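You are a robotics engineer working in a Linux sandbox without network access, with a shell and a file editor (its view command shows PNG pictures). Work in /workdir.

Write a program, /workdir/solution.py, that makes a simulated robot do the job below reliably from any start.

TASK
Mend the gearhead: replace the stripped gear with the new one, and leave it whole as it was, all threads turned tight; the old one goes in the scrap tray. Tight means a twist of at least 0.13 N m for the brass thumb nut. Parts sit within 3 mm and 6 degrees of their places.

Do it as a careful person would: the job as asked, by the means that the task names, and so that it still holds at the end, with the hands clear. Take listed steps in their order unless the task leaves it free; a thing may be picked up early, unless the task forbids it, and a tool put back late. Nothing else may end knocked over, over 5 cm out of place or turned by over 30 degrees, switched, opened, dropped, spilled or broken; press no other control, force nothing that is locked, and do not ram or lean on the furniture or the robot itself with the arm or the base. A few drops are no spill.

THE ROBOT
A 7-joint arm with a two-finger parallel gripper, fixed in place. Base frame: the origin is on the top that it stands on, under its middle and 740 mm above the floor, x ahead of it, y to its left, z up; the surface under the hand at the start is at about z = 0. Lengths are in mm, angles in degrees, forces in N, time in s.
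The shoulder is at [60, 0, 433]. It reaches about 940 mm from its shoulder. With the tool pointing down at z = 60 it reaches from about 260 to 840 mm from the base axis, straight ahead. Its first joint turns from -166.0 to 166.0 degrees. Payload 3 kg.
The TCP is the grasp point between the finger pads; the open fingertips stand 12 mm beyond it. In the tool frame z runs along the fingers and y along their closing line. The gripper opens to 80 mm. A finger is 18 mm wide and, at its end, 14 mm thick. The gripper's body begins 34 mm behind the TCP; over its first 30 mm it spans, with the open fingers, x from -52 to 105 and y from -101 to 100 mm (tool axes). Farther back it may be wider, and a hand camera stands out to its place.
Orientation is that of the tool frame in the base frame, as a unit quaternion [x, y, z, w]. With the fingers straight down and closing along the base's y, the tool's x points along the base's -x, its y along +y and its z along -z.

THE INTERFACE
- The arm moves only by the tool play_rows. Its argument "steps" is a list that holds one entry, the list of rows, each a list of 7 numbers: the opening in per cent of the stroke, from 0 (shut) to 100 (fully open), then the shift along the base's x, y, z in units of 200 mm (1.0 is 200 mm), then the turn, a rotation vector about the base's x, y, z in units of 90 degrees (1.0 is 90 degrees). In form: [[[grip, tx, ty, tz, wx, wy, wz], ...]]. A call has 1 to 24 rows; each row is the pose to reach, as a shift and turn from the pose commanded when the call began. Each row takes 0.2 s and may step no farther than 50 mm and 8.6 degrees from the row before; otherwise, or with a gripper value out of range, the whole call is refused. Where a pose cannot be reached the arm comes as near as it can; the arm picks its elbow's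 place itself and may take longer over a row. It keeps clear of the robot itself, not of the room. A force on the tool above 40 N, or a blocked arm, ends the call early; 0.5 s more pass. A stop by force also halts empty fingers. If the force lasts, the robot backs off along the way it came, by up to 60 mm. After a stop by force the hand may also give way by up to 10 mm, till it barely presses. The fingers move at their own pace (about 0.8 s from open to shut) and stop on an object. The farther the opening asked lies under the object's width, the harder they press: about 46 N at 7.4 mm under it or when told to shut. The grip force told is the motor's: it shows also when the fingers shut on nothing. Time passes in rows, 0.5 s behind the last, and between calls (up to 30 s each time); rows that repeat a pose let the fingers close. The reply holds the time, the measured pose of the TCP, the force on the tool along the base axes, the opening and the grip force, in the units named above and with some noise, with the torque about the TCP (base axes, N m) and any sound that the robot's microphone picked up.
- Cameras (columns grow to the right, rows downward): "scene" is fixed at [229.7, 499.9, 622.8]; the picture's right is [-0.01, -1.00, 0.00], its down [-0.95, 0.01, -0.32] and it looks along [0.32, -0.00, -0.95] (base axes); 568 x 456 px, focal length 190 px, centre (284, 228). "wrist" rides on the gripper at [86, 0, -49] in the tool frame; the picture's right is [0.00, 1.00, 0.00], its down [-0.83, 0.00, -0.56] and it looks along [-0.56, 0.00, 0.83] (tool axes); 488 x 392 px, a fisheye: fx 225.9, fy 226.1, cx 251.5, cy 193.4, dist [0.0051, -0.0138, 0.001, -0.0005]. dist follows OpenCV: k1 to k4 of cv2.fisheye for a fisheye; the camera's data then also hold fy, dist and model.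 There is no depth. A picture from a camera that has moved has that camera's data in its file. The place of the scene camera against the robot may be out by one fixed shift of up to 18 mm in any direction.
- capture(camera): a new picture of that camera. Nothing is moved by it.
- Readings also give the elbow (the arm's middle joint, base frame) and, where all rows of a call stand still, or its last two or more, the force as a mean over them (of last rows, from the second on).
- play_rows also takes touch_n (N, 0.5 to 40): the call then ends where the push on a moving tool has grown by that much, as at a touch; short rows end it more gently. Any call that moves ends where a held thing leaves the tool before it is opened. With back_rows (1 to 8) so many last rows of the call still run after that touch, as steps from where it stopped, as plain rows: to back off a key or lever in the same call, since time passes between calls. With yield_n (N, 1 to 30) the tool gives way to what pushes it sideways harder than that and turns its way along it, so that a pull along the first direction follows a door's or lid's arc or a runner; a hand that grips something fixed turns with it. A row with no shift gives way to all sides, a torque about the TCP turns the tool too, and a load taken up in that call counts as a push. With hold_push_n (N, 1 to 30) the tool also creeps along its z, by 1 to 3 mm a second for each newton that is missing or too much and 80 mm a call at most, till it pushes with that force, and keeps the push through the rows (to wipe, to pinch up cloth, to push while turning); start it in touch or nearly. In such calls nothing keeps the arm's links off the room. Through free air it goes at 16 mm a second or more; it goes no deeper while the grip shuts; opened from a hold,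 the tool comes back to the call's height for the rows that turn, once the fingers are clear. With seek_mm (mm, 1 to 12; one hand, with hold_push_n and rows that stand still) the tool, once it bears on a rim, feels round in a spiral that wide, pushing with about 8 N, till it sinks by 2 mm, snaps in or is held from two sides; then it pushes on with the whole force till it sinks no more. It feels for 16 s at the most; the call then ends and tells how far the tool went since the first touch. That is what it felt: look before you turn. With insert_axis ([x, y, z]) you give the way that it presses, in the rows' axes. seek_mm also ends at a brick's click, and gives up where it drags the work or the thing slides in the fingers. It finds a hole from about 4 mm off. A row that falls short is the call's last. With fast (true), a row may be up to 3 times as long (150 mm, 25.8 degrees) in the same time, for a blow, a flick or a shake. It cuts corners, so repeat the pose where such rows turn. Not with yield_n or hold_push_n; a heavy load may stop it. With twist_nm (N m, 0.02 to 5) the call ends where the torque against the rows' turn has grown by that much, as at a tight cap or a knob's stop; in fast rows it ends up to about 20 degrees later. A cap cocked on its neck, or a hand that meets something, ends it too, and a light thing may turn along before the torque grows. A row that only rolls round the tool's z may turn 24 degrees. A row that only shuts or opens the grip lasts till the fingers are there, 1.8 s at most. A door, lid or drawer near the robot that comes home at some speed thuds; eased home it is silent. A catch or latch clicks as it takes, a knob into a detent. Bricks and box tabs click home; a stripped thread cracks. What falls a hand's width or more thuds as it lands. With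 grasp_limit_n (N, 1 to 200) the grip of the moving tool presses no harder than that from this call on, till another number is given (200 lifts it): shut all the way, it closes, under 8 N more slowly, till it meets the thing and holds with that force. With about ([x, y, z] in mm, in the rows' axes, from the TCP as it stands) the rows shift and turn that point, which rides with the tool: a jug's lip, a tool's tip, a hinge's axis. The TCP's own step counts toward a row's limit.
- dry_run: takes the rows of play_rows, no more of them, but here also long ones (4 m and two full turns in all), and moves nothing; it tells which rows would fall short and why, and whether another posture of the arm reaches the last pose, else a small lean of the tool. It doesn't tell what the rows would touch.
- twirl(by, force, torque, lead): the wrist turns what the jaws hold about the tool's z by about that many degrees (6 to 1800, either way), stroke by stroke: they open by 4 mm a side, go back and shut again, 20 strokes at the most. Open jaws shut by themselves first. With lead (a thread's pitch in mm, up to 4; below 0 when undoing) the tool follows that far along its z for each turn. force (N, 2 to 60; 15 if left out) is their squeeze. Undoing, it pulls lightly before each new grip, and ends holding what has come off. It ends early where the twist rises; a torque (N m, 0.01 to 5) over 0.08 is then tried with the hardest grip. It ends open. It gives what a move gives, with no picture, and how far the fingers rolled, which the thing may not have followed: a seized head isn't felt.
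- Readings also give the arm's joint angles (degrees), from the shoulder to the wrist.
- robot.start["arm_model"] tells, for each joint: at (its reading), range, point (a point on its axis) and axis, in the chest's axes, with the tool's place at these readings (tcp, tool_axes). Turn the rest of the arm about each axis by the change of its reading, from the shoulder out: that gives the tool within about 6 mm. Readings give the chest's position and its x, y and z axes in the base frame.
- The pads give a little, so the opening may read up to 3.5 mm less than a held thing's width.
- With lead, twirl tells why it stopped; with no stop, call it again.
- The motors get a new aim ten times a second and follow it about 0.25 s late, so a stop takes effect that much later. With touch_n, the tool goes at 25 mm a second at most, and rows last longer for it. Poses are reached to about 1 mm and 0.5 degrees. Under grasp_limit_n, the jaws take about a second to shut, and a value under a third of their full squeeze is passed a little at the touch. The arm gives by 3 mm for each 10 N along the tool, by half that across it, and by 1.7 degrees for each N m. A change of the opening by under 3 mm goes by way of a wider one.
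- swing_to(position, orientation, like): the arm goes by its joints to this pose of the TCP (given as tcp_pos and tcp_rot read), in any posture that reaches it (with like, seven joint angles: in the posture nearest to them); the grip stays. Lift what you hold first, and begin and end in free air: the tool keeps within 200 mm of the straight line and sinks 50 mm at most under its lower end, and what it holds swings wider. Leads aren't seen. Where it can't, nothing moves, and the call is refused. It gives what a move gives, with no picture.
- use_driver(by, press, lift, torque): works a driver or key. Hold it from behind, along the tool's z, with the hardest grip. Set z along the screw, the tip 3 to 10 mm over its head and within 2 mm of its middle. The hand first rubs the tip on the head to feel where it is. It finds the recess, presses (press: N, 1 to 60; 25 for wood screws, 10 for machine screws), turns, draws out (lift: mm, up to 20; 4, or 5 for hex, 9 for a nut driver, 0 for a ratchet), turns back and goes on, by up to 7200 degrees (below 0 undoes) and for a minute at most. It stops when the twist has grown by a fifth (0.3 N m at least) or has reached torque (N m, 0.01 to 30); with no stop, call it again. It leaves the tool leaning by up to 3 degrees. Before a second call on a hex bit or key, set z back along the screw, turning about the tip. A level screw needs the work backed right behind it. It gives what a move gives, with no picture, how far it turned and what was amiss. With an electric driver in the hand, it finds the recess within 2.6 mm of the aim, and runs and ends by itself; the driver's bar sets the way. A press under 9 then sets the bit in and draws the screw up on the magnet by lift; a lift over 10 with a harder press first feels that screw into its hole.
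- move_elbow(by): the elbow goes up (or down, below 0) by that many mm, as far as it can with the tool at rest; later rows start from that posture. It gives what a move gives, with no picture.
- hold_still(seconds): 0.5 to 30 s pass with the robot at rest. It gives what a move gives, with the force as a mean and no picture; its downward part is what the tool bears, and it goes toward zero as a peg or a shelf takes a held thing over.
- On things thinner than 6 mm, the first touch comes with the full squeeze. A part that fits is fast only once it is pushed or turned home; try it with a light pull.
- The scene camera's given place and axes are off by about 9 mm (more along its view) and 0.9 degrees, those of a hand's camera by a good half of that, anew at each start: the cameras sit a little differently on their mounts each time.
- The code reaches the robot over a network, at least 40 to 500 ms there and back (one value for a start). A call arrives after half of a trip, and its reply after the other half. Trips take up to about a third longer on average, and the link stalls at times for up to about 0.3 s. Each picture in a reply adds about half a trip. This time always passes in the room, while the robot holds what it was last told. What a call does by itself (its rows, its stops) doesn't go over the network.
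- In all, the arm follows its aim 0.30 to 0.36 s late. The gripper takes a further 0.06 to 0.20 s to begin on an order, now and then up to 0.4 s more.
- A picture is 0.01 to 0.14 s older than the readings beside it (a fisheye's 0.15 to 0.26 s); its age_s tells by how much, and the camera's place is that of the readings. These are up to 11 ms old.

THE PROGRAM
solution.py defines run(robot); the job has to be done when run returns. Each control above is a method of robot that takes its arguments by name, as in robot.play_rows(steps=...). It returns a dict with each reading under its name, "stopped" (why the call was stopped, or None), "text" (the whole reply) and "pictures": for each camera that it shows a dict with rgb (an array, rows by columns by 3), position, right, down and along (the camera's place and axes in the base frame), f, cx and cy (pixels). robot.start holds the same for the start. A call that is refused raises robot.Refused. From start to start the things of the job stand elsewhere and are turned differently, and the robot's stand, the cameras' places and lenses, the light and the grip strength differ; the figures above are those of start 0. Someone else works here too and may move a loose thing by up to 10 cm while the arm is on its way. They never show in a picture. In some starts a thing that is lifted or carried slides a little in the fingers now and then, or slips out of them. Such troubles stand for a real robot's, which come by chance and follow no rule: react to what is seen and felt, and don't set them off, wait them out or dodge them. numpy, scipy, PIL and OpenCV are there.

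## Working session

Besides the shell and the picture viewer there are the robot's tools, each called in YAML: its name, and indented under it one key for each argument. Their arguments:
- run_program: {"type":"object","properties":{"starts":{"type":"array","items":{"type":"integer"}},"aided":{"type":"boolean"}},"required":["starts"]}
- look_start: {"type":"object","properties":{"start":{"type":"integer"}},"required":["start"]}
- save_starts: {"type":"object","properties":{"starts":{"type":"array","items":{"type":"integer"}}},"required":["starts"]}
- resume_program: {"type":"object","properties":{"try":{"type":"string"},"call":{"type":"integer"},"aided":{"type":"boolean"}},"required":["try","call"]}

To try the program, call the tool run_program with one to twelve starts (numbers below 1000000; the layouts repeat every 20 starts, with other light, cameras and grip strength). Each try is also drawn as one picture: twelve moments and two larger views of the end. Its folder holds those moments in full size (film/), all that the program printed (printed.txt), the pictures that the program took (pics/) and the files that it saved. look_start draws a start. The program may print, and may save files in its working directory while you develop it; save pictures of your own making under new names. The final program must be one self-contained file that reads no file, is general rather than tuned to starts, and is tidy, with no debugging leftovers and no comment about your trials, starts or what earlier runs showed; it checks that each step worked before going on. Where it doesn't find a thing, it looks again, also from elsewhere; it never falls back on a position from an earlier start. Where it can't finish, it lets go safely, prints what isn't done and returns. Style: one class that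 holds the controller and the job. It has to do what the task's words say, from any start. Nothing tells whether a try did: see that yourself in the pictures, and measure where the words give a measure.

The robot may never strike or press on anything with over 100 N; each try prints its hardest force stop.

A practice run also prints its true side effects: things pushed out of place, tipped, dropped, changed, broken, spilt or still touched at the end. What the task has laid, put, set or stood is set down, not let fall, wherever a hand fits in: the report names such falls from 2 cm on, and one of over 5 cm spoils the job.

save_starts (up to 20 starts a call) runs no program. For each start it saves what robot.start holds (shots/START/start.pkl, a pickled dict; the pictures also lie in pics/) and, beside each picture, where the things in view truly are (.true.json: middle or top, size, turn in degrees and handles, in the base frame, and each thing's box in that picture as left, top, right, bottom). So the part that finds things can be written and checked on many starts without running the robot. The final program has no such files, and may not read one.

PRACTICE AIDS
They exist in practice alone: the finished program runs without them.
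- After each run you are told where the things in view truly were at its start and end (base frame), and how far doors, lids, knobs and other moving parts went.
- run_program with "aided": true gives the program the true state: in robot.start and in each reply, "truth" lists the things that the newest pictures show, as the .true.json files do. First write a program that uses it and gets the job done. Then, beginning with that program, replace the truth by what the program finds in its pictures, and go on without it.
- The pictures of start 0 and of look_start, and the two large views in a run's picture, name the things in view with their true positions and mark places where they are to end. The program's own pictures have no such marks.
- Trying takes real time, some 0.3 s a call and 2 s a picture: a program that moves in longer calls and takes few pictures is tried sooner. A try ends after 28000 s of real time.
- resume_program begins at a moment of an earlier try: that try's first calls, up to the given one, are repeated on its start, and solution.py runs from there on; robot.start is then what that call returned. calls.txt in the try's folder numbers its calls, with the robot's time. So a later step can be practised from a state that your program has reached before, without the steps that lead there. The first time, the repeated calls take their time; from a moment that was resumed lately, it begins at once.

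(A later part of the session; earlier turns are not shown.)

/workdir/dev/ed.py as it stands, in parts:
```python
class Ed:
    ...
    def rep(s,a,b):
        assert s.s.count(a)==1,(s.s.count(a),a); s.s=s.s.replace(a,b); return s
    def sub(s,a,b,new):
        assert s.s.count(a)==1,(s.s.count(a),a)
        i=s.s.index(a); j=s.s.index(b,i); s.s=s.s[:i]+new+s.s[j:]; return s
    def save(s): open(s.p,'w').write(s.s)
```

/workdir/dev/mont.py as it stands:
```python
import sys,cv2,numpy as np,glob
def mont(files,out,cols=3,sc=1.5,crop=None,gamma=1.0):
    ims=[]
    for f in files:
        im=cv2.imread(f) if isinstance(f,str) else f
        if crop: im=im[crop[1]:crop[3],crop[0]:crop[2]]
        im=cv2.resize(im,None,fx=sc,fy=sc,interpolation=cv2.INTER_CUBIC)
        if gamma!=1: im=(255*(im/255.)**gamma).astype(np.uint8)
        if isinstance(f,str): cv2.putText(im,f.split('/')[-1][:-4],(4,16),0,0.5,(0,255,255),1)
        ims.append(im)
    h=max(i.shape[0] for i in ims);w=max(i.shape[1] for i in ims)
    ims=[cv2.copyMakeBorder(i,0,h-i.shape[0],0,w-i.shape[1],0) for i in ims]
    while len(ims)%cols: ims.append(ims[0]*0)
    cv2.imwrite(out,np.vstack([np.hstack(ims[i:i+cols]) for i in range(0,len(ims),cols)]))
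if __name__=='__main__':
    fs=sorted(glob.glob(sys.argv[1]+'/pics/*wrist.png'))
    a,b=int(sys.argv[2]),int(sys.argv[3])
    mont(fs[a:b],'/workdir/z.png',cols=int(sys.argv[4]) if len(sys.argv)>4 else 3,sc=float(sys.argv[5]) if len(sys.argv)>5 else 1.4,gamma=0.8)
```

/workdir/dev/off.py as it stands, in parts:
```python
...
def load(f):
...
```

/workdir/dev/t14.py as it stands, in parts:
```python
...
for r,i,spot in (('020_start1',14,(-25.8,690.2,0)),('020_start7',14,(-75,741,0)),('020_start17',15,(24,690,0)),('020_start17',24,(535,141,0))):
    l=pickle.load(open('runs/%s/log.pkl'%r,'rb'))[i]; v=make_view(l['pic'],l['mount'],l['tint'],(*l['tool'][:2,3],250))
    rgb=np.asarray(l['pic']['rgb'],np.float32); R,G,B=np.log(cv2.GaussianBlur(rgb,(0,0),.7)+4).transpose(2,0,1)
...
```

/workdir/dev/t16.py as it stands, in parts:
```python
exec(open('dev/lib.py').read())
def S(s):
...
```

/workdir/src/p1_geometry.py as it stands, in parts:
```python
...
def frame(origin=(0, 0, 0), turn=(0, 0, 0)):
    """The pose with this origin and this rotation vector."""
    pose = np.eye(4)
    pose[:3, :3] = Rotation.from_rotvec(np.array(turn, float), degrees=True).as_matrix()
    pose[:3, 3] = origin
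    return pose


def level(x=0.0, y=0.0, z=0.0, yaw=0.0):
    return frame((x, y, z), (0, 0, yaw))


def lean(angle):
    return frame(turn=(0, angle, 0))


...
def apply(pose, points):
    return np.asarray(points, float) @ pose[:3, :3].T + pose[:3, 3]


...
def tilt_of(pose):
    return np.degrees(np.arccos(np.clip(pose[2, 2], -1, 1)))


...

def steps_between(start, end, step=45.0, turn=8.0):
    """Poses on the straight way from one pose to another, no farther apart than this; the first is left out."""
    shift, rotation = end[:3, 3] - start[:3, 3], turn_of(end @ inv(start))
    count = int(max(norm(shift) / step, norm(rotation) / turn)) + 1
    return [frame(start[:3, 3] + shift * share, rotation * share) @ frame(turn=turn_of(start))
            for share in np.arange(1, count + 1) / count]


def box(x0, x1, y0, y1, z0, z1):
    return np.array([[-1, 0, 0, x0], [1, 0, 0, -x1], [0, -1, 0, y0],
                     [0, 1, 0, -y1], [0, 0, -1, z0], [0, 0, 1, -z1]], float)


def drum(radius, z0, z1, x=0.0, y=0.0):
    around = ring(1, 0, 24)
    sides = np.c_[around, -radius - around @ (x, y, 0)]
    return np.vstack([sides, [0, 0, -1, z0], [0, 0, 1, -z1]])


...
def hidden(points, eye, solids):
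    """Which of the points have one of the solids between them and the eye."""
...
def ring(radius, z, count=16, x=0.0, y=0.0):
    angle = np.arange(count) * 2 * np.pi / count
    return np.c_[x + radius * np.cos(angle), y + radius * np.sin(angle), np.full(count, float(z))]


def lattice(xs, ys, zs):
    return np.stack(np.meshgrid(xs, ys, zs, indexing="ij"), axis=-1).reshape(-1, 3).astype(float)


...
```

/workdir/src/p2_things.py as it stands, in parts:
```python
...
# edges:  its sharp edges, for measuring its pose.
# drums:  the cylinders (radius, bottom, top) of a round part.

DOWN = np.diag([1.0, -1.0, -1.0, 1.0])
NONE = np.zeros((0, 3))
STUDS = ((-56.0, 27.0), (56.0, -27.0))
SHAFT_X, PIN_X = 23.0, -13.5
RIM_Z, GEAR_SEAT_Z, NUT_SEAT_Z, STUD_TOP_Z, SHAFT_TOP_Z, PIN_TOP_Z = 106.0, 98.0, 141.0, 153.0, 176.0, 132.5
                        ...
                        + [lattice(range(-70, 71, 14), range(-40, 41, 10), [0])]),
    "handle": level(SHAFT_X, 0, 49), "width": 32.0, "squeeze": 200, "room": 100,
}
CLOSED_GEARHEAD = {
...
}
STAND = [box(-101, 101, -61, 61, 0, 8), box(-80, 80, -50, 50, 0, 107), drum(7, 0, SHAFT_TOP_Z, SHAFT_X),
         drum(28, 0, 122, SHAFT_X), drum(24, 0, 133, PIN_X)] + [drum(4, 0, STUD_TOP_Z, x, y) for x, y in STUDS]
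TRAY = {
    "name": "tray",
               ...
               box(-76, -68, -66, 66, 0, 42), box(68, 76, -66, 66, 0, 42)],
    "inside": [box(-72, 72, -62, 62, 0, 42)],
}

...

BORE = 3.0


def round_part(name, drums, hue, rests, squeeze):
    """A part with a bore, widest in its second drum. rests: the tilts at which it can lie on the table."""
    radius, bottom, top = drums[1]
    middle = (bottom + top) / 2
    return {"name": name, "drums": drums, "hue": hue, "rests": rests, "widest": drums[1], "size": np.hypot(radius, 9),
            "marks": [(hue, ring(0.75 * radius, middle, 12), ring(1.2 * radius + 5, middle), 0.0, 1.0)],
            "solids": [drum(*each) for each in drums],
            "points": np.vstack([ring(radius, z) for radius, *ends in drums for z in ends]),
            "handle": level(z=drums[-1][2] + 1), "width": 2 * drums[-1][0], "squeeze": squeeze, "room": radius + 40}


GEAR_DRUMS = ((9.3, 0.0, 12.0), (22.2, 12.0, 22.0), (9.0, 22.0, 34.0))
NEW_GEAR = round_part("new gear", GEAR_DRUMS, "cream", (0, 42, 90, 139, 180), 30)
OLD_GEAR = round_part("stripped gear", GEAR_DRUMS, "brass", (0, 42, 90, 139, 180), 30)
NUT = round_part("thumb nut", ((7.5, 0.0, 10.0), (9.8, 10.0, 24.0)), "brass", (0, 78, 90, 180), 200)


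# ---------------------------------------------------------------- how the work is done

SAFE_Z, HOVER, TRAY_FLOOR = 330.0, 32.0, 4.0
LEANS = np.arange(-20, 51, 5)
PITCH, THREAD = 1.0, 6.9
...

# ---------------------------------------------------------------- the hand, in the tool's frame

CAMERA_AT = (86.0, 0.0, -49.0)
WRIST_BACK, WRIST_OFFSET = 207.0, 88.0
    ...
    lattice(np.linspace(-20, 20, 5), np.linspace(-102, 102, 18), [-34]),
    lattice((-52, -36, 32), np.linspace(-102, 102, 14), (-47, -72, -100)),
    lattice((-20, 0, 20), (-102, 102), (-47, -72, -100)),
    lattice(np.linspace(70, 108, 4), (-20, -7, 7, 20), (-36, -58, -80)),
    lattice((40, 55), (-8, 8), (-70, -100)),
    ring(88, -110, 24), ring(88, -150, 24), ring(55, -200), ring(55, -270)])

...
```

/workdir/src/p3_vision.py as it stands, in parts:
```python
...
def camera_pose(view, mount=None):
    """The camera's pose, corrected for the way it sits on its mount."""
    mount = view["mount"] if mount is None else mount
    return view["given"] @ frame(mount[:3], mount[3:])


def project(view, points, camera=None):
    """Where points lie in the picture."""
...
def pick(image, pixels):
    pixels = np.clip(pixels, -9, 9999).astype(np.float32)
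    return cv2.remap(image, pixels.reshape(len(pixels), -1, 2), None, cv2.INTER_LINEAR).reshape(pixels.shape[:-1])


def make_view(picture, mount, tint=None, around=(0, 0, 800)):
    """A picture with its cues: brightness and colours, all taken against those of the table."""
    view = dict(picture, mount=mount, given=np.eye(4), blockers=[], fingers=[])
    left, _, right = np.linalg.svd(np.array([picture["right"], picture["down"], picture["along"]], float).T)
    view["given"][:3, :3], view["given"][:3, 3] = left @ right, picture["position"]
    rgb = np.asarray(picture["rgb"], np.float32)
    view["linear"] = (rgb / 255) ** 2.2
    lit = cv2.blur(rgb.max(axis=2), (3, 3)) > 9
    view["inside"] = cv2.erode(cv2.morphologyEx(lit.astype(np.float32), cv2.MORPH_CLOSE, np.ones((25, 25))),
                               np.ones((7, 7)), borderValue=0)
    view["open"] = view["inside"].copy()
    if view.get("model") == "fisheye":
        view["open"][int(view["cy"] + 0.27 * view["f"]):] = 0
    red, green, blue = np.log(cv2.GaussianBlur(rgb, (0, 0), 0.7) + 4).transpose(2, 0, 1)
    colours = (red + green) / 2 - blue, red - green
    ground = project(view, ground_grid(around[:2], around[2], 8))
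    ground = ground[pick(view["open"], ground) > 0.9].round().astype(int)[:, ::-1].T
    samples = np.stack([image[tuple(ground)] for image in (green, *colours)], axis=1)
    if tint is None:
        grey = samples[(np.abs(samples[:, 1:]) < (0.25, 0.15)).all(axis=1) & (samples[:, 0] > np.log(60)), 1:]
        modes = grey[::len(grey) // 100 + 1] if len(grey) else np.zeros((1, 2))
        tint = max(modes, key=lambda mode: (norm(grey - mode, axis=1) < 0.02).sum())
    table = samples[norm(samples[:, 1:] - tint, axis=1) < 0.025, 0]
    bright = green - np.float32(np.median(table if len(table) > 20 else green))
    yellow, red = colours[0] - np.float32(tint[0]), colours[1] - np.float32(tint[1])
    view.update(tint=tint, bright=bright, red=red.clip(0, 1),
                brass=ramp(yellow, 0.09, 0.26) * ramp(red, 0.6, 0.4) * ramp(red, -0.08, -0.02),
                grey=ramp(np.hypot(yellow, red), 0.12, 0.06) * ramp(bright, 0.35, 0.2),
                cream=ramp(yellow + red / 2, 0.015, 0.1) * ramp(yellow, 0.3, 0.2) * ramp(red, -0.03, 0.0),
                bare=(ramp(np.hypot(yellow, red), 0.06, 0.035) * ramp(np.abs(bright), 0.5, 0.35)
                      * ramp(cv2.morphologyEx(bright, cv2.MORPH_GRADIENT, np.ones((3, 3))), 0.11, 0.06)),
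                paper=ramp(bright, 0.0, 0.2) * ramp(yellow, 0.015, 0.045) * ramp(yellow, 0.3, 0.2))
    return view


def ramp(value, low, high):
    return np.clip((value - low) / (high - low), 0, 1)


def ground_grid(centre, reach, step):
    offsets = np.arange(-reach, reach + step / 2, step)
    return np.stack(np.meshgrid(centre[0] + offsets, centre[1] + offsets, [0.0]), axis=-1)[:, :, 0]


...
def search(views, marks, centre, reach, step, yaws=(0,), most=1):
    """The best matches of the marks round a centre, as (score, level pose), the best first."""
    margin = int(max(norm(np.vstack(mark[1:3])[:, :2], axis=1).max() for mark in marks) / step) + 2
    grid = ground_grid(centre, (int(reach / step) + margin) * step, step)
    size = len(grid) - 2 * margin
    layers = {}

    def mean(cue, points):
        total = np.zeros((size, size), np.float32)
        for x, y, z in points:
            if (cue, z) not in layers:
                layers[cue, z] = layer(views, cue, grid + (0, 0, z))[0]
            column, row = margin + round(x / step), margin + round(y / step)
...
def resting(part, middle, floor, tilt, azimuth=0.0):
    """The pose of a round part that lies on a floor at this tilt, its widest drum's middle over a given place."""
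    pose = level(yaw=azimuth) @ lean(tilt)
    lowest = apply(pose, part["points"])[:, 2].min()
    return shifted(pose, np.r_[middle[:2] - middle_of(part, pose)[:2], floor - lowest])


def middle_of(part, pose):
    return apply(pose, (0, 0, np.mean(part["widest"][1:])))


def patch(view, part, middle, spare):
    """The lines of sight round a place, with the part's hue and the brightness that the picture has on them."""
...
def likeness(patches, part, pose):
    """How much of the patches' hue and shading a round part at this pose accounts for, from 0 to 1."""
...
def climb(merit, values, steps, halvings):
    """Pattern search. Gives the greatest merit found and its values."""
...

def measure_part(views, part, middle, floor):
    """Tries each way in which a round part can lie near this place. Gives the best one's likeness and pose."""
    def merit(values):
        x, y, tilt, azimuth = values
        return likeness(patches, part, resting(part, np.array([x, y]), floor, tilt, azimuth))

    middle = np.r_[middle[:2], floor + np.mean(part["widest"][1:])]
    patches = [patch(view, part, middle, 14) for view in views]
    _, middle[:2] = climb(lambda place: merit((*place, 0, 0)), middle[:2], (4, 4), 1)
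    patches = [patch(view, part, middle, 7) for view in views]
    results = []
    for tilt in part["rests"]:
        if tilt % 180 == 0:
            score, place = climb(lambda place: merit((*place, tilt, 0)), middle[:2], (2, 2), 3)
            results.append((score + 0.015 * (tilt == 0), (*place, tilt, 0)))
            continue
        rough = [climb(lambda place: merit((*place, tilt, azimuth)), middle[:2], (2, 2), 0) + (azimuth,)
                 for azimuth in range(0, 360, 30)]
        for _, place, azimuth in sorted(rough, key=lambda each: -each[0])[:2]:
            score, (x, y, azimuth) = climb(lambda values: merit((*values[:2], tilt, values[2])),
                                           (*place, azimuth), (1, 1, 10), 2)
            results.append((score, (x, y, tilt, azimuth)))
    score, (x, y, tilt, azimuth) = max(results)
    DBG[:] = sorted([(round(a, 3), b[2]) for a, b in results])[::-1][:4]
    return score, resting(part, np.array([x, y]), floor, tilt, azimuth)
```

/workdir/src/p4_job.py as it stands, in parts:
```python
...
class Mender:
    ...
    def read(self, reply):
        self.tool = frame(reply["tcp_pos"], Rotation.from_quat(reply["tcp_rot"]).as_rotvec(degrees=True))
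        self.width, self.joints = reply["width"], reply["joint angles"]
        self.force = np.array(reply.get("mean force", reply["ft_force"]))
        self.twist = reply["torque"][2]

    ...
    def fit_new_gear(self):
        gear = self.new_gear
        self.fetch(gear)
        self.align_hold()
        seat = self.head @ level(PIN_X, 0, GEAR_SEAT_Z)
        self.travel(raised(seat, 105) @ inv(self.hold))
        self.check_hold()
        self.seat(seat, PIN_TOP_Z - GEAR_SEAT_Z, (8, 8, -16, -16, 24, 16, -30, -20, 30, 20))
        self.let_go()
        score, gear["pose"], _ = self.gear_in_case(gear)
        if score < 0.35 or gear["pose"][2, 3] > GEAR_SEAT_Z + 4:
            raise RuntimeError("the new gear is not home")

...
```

```bash
cd /workdir && cat > dev/t17.py <<'E'
exec(open('dev/lib.py').read())
ims=[]
for r,idx in (('014_start6',range(20,56)),):
    L=pickle.load(open('runs/%s/log.pkl'%r,'rb'))
    for i in idx:
        l=L[i]; t=[t for t in l['truth'] or [] if t['name']=='new gear']
        if not t: continue
        v=make_view(l['pic'],l['mount'],l['tint']); c=np.array(t[0]['centre']); u=project(v,c[None])[0]; d=norm(c-camera_pose(v)[:3,3])
        h=int(36*226/d); x,y=u.astype(int)
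        im=cv2.getRectSubPix(v['rgb'][...,::-1].copy(),(2*h,2*h),(float(u[0]),float(u[1]))); im=cv2.resize(im,(200,200),interpolation=cv2.INTER_CUBIC)
        cv2.putText(im,'%d t%d d%d'%(i,t[0]['tilt'],d),(2,12),0,.45,(0,255,255)); ims.append(im)
mont(ims,'z.png',cols=9,sc=1,gamma=1)
print(t[0])
E
python3 dev/t17.py; python3 -c "
import pickle
print({tuple(pickle.load(open('/workdir/shots/%d/start.pkl'%s,'rb'))['chest position']) for s in range(20)})"
```

```text
{'name': 'new gear', 'centre': [39.0, 619.0, 90.0], 'size': [46.0, 46.0, 34.0], 'yaw': 79.0, 'tilt': 91, 'foot_top_z': [61.0, 119.0]}
{(-0.0, -0.2, 433.1), (-0.1, -0.1, 433.1), (0.1, 0.1, 433.0), (-0.0, 0.1, 432.9), (-0.1, -0.1, 433.0), (-0.1, 0.0, 433.0), (-0.1, 0.2, 433.2), (-0.2, -0.1, 433.0), (-0.0, 0.0, 433.1), (-0.0, 0.0, 433.0), (0.1, -0.2, 433.1), (0.0, -0.2, 433.0), (0.0, 0.1, 433.0), (-0.1, 0.1, 433.0), (0.1, 0.1, 433.1), (0.2, 0.1, 433.1)}
```

View /workdir/z.png

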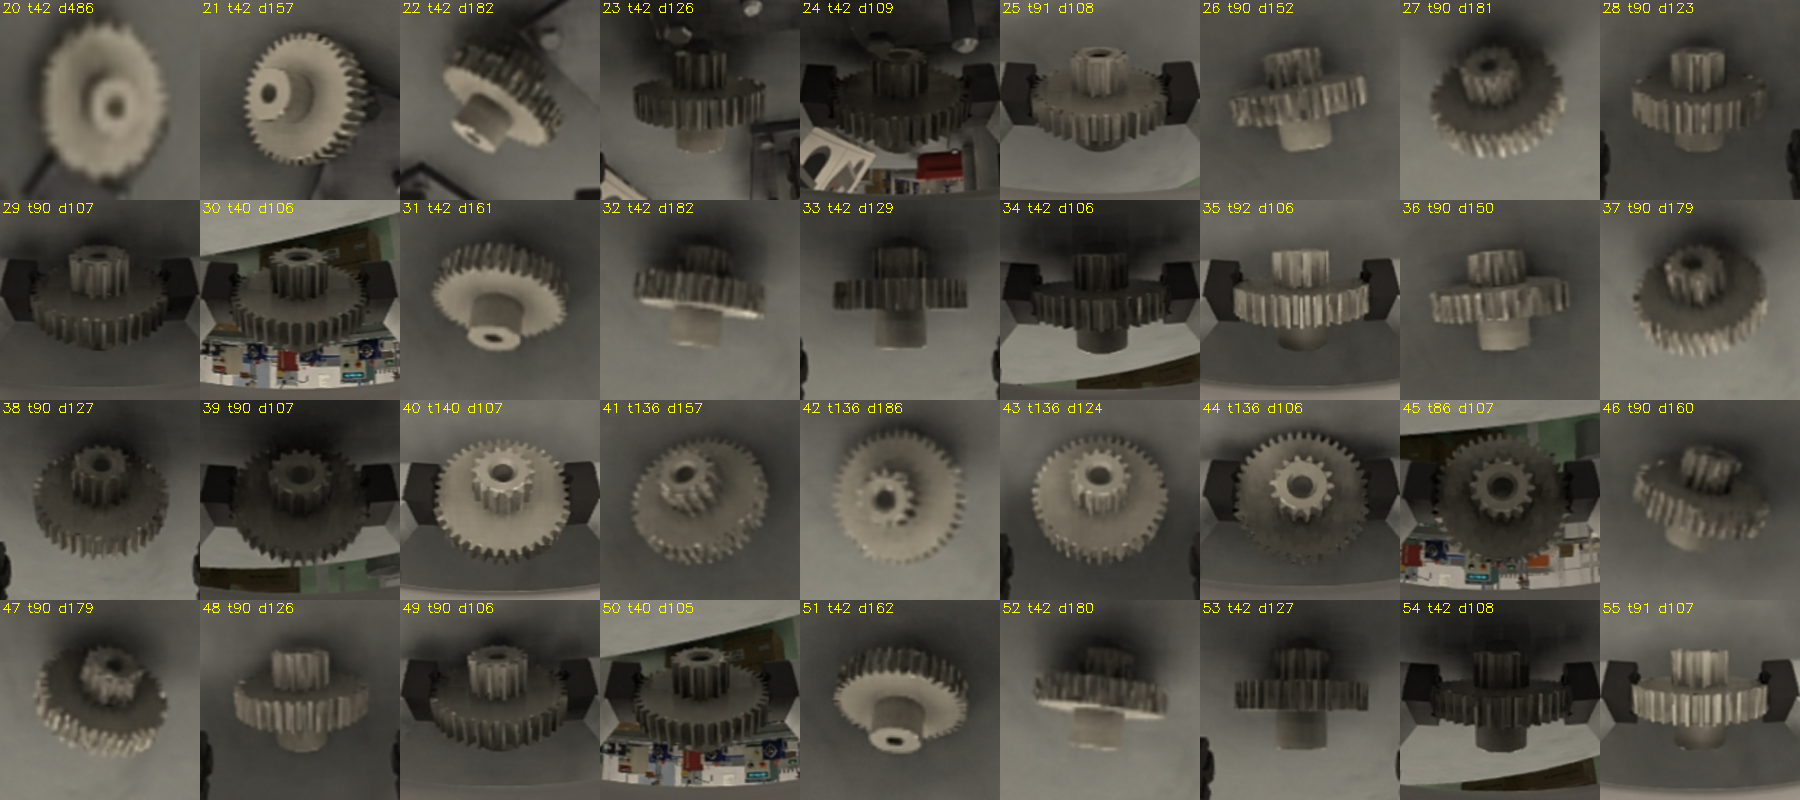

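```bash
cd /workdir && cat > dev/t18.py <<'E'
exec(open('dev/lib.py').read())
import re
def roughness(views, part, pose, end):
    radius, bottom, top = part["drums"][end]
    face = top if end else bottom
    total=count=0
    for view in views:
        eye = apply(inv(pose), camera_pose(view)[:3, 3])
        for r, z, normal in [(8.2, face, ring(0, 1 if end else -1, 96))]+[(8.6,z,ring(1,0,96)) for z in np.linspace(bottom,top,5)[1:-1]]:
            points = ring(r, z, 96); sight=(eye-points)/norm(eye-points,axis=1,keepdims=True)
            shown = ((sight*normal).sum(axis=1)>0.4) & ~hidden(points+3*sight, eye, part["solids"][1:2])
            b = pick(view["bright"], project(view, apply(pose, points)))
            ripple = b - (np.roll(b,4)+np.roll(b,-4))/2
            shown &= np.roll(shown,4)&np.roll(shown,-4)
            total+=np.minimum(np.abs(ripple[shown]),0.15).sum(); count+=shown.sum()
    return round(total/max(count,1),3),int(count)
for r in sorted(glob.glob('runs/014_start*')+glob.glob('runs/020_start*')):
    L=None
    for line_ in open(r+'/log.txt'):
        m=re.match(r'\[\d+ \d+s p(\d+)\] locate new gear ([\d.]+) \[(.*?)\]',line_)
        if not m or float(m[2])<.5: continue
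        L=L or pickle.load(open(r+'/log.pkl','rb')); i=int(m[1])
        vs=[make_view(l['pic'],l['mount'],l['tint'],(*l['tool'][:2,3],250)) for l in L[i-1:i+1]]
        t=[t for t in L[i]['truth'] if t['name']=='new gear'][0]
        s,p=measure_part(vs,dict(NEW_GEAR,rests=(0,42,90)),np.array(t['centre']),0)
        print(r[5:],i,'true',t['tilt'],'got',round(tilt_of(p)),round(s,2),'bottom',roughness(vs,NEW_GEAR,p,0),'top',roughness(vs,NEW_GEAR,p,2))
E
python3 dev/t18.py | sed 's/np.float[0-9]*//g'
```

```text
014_start0 22 true 0 got 0 0.82 bottom ((0.0), 0) top ((0.018), 308)
014_start0 28 true 0 got 0 0.83 bottom ((0.0), 0) top ((0.015), 246)
014_start0 31 true 0 got 0 0.74 bottom ((0.0), 0) top ((0.022), 262)
014_start10 22 true 0 got 0 0.82 bottom ((0.0), 0) top ((0.021), 261)
014_start12 22 true 0 got 0 0.69 bottom ((0.0), 0) top ((0.023), 280)
014_start12 25 true 0 got 0 0.87 bottom ((0.0), 0) top ((0.019), 192)
014_start12 27 true 0 got 0 0.77 bottom ((0.0), 0) top ((0.016), 264)
014_start14 22 true 0 got 0 0.76 bottom ((0.0), 0) top ((0.027), 252)
014_start6 22 true 42 got 42 0.7 bottom ((0.092), 40) top ((0.019), 223)
014_start6 27 true 90 got 90 0.71 bottom ((0.082), 239) top ((0.017), 68)
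014_start6 32 true 42 got 42 0.73 bottom ((0.086), 76) top ((0.02), 249)
014_start6 37 true 90 got 90 0.7 bottom ((0.092), 238) top ((0.022), 72)
014_start6 42 true 136 got 42 0.68 bottom ((0.0), 0) top ((0.091), 234)
014_start6 47 true 90 got 90 0.7 bottom ((0.022), 25) top ((0.088), 237)
014_start6 52 true 42 got 42 0.74 bottom ((0.081), 78) top ((0.019), 246)
014_start6 57 true 90 got 90 0.71 bottom ((0.094), 237) top ((0.016), 78)
014_start6 62 true 42 got 42 0.74 bottom ((0.085), 76) top ((0.027), 249)
014_start6 67 true 0 got 0 0.79 bottom ((0.0), 0) top ((0.026), 251)
014_start7 22 true 0 got 0 0.77 bottom ((0.0), 0) top ((0.031), 231)
014_start7 27 true 0 got 0 0.81 bottom ((0.0), 0) top ((0.033), 247)
014_start8 22 true 0 got 0 0.8 bottom ((0.0), 0) top ((0.016), 226)
020_start11 22 true 0 got 0 0.79 bottom ((0.0), 0) top ((0.028), 212)
020_start13 22 true 0 got 0 0.81 bottom ((0.0), 0) top ((0.02), 324)
020_start13 27 true 0 got 0 0.84 bottom ((0.0), 0) top ((0.018), 246)
020_start17 23 true 0 got 0 0.84 bottom ((0.0), 0) top ((0.021), 303)
020_start17 26 true 0 got 0 0.87 bottom ((0.0), 0) top ((0.023), 301)
020_start17 31 true 0 got 0 0.81 bottom ((0.0), 0) top ((0.037), 250)
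020_start18 23 true 0 got 0 0.77 bottom ((0.0), 0) top ((0.023), 249)
020_start19 22 true 0 got 0 0.81 bottom ((0.0), 0) top ((0.016), 249)
020_start2 24 true 0 got 0 0.77 bottom ((0.0), 0) top ((0.034), 213)
020_start3 36 true 0 got 0 0.83 bottom ((0.0), 0) top ((0.029), 251)
020_start9 22 true 0 got 0 0.8 bottom ((0.0), 0) top ((0.022), 235)
020_start9 24 true 0 got 0 0.78 bottom ((0.0), 0) top ((0.026), 270)
020_start9 26 true 0 got 0 0.82 bottom ((0.0), 0) top ((0.019), 261)
```

```bash
cd /workdir && cp -r src src_020 && cat dev/ed.py && python3 - <<'E'
import sys; sys.path.insert(0,'dev')
from ed import Ed
e=Ed('p2_things.py')
e.rep('''# drums:  the cylinders (radius, bottom, top) of a round part.
''','''# drums:  the cylinders (radius, bottom, top) of a round part.
# size:   the radius of the place that it takes up.
# home:   a part's pose on the gearhead; mouth: how far above that it meets its pin, shaft or stud.
# floors: the heights at which it is looked for, the table's first.
''')
e.rep('''    "handle": level(SHAFT_X, 0, 49), "width": 32.0, "squeeze": 200, "room": 100,
''','''    "handle": level(SHAFT_X, 0, 49), "width": 32.0, "squeeze": 200, "size": 81,
    "home": level(z=RIM_Z), "mouth": 38.0, "floors": (0, RIM_Z, 130, 155),
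''')
e.sub('STAND = [','TRAY = {','''STAND = ([box(-101, 101, -61, 61, 0, 10), box(-77, 77, -46, 46, 0, RIM_Z), drum(7, 0, SHAFT_TOP_Z, SHAFT_X),
          drum(28, 0, 112, SHAFT_X), drum(3, 0, PIN_TOP_Z, PIN_X)] + [drum(4, 0, STUD_TOP_Z, x, y) for x, y in STUDS]
         + [drum(10, 0, RIM_Z, x, y) for x in (-70, 70) for y in (-40, 40)])
GANTRY = box(-650, 650, 370, 430, 0, 570)
''')
e.rep('''    "inside": [box(-72, 72, -62, 62, 0, 42)],
''','''    "size": 100, "floors": (0,),
''')
e.sub('BORE = 3.0','# ---------------------------------------------------------------- how the work','''BORE = 3.0


def round_part(name, drums, hue, **rest):
    """A part with a bore, widest in its second drum. rests: the tilts at which it can lie on the table."""
    radius, bottom, top = drums[1]
    middle = (bottom + top) / 2
    return {"name": name, "drums": drums, "hue": hue, "middle": (0, 0, middle), "size": np.hypot(radius, 9),
            "marks": [(hue, ring(0.75 * radius, middle, 12), ring(1.2 * radius + 5, middle), 0.0, 1.0)],
            "solids": [drum(*each) for each in drums],
            "points": np.vstack([ring(radius, z) for radius, *ends in drums for z in ends]),
            "handle": level(z=drums[-1][2] + 1), "width": 2 * drums[-1][0], **rest}


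NEW_GEAR, OLD_GEAR = (
    round_part(name, ((9.3, 0.0, 12.0), (22.2, 12.0, 22.0), (9.0, 22.0, 34.0)), hue, rests=(0, 42, 90, 139, 180),
               squeeze=30, home=level(PIN_X, 0, GEAR_SEAT_Z), mouth=PIN_TOP_Z - GEAR_SEAT_Z, floors=(0, GEAR_SEAT_Z))
    for name, hue in (("new gear", "cream"), ("stripped gear", "brass")))
NUTS = [round_part("thumb nut", ((7.5, 0.0, 10.0), (9.8, 10.0, 24.0)), "brass", rests=(0, 78, 90, 180), squeeze=200,
                   home=level(x, y, NUT_SEAT_Z), mouth=STUD_TOP_Z - NUT_SEAT_Z, floors=(0, NUT_SEAT_Z))
        for x, y in STUDS]


''')
e.rep('''# ---------------------------------------------------------------- the hand, in the tool's frame

''','''# ---------------------------------------------------------------- the arm; the hand, in the tool's frame

PLINTH = box(-215, 149, -217, 217, 68, 102)
ARM_BASE = [PLINTH, drum(95, 0, 520, 60), box(-100, 135, -100, 100, 0, 245), box(-200, -125, -217, 217, 0, 900)]
UPPER_ARM, FOREARM, WRIST_BEND = 326.6, 392.8, -18.0
''')
e.rep('''    ring(88, -110, 24), ring(88, -150, 24), ring(55, -200), ring(55, -270)])''',
'''    lattice((-37, 0, 37), (-90, -65, -40), (-105, -125, -148)), lattice((-8, 8), (70, 102), [-124]),
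    ring(47, -110), ring(47, -150), ring(55, -200), ring(55, -270)])''')
e.rep('''    lattice((-52, -36, 32), np.linspace(-102, 102, 14), (-47, -72, -100)),
''','''    lattice((-32, 32), np.linspace(-102, 102, 14), (-47, -72, -100)),
    lattice([-53], (-18, 0, 18), (-38, -60, -82)),
''')
e.save()

e=Ed('p3_vision.py')
e.rep('''                bare=(ramp(np.hypot(yellow, red), 0.06, 0.035) * ramp(np.abs(bright), 0.5, 0.35)
                      * ramp(cv2.morphologyEx(bright, cv2.MORPH_GRADIENT, np.ones((3, 3))), 0.11, 0.06)),
''','''                plain=(ramp(np.hypot(yellow, red), 0.06, 0.035)
                       * ramp(cv2.morphologyEx(bright, cv2.MORPH_GRADIENT, np.ones((3, 3))), 0.11, 0.06)),
''')
e.rep('''ramp(yellow, 0.015, 0.045) * ramp(yellow, 0.3, 0.2))
''','''ramp(yellow, 0.015, 0.045) * ramp(yellow, 0.3, 0.2))
    view["bare"] = view["plain"] * ramp(np.abs(bright), 0.5, 0.35)
''')
e.rep('''    """The best matches of the marks round a centre, as (score, level pose), the best first."""''','''    """The best matches of the marks at a centre's height and round it, as (score, level pose), the best first."""''')
e.rep('''    grid = ground_grid(centre, (int(reach / step) + margin) * step, step)
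''','''    grid = grid_round(centre, (int(reach / step) + margin) * step, step)
''')
e.rep('''def ground_grid(centre, reach, step):
    offsets = np.arange(-reach, reach + step / 2, step)
    return np.stack(np.meshgrid(centre[0] + offsets, centre[1] + offsets, [0.0]), axis=-1)[:, :, 0]
''','''def grid_round(centre, reach, step):
    offsets = np.arange(-reach, reach + step / 2, step)
    return np.stack(np.meshgrid(offsets, offsets, [0.0]), axis=-1)[:, :, 0] + centre


def below(pose):
    """The point of the table under a pose."""
    return pose[:3, 3] * (1, 1, 0)
''')
e.rep('def make_view(picture, mount, tint=None, around=(0, 0, 800)):','def make_view(picture, mount, tint=None, around=(0, 0, 0), reach=800):')
e.rep('ground_grid(around[:2], around[2], 8)','grid_round(around, reach, 8)')
e.rep('''    return apply(pose, (0, 0, np.mean(part["widest"][1:])))''','''    return apply(pose, part["middle"])''')
e.sub('def measure_part(',None,'') if False else None
s=open('src/p3_vision.py').read()
e.save()
s=open('src/p3_vision.py').read()
s=s[:s.index('def measure_part(')]+'''def measure_resting(views, part, middle, floor):
    """Tries each way in which a round part can lie near this place. Gives the best one's likeness and pose."""
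    def merit(values):
        x, y, tilt, azimuth = values
        return likeness(patches, part, resting(part, np.array([x, y]), floor, tilt, azimuth))

    middle = np.r_[middle[:2], floor] + part["middle"]
    patches = [patch(view, part, middle, 14) for view in views]
    _, middle[:2] = climb(lambda place: merit((*place, 0, 0)), middle[:2], (4, 4), 1)
    patches = [patch(view, part, middle, 7) for view in views]
    results = []
    for tilt in part["rests"]:
        if tilt % 180 == 0:
            score, place = climb(lambda place: merit((*place, tilt, 0)), middle[:2], (2, 2), 3)
            results.append((score + 0.015 * (tilt == 0), (*place, tilt, 0)))
            continue
        rough = [climb(lambda place: merit((*place, tilt, azimuth)), middle[:2], (2, 2), 0) + (azimuth,)
                 for azimuth in range(0, 360, 30)]
        for _, place, azimuth in ranked(rough)[:2]:
            score, (x, y, azimuth) = climb(lambda values: merit((*values[:2], tilt, values[2])),
                                           (*place, azimuth), (1, 1, 10), 2)
            results.append((score, (x, y, tilt, azimuth)))
    score, (x, y, tilt, azimuth) = max(results)
    return score, resting(part, np.array([x, y]), floor, tilt, azimuth)


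def measure_leaning(views, part, middle):
    """The likeness and pose of a round part near this place, whatever it may lean on."""
    def posed(values):
        return level(*values[:3], values[4]) @ lean(values[3]) @ frame(np.negative(part["middle"]))

    def merit(values):
        return likeness(patches, part, posed(values))

    patches = [patch(view, part, middle, 16) for view in views]
    rough = ranked(climb(merit, (*middle, tilt, azimuth), (3, 3, 5, 15, 20), 0)
                   for tilt in (30, 90, 150) for azimuth in range(0, 360, 60))
    patches = [patch(view, part, rough[0][1][:3], 7) for view in views]
    score, values = ranked(climb(merit, values, (1.5, 1.5, 2, 8, 10), 2) for _, values in rough[:4])[0]
    return score, posed(values)


def right_way_round(views, gear, pose):
    """A gear's outline is the same either way up; its pinion is the end that shows twelve teeth."""
    evidence = 0.0
    for view in views:
        eye = apply(inv(pose), camera_pose(view)[:3, 3])
        for end in (-1, 1):
            rings = [(ring(8.6, end * z, 96), ring(1, 0, 96)) for z in (8, 11, 14)] + [(ring(8.2, end * 17, 96), (0, 0, end))]
            for points, normal in rings:
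                points = points + gear["middle"]
                sight = (eye - points) / norm(eye - points, axis=1, keepdims=True)
                shown = ((sight * normal).sum(axis=1) > 0.4) & ~hidden(points + 3 * sight, eye, gear["solids"][1:2])
                bright = pick(view["bright"], project(view, apply(pose, points)))
                ripple = np.abs(bright - (np.roll(bright, 4) + np.roll(bright, -4)) / 2).clip(max=0.15)
                evidence += end * (ripple - 0.056)[shown & np.roll(shown, 4) & np.roll(shown, -4)].sum()
    return upside_down(gear, pose) if evidence > 0 else pose


def upside_down(gear, pose):
    return pose @ frame(2 * np.array(gear["middle"]), (180, 0, 0))
'''
open('src/p3_vision.py','w').write(s)
e=Ed('p1_geometry.py')
e.rep('''def steps_between(''','''def ranked(results):
    """Results that begin with their score, the best first."""
    return sorted(results, key=lambda result: -result[0])


def steps_between(''')
e.save()
E
python3 - <<'E'
import sys; sys.path.insert(0,'/workdir/dev')
import os; os.chdir('/workdir')
from mont import mont
import pickle,cv2
L=pickle.load(open('runs/020_start3/log.pkl','rb'))
ims=[]
for i in (15,16,40,41):
    im=L[i]['pic']['rgb'][40:340,80:420,::-1].copy(); ims.append(im)
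mont(ims,'z.png',cols=4,sc=1.3,gamma=0.7)
print([t for t in L[15]['truth'] if 'output' in t['name'] or 'case' in t['name']])
E
```

```text
class Ed:
    def __init__(s,p): s.p='/workdir/src/'+p; s.s=open(s.p).read()
    def rep(s,a,b):
        assert s.s.count(a)==1,(s.s.count(a),a); s.s=s.s.replace(a,b); return s
    def sub(s,a,b,new):
        assert s.s.count(a)==1,(s.s.count(a),a)
        i=s.s.index(a); j=s.s.index(b,i); s.s=s.s[:i]+new+s.s[j:]; return s
    def save(s): open(s.p,'w').write(s.s)
[{'name': 'steel output gear', 'centre': [494.0, 220.0, 134.0], 'size': [54.0, 54.0, 84.0], 'yaw': 0.0, 'tilt': 0, 'foot_top_z': [93.0, 176.0]}, {'name': 'gearhead case', 'centre': [470.0, 220.0, 83.0], 'size': [140.0, 80.0, 140.0], 'yaw': 0.0, 'tilt': 0, 'foot_top_z': [13.0, 153.0]}]
```

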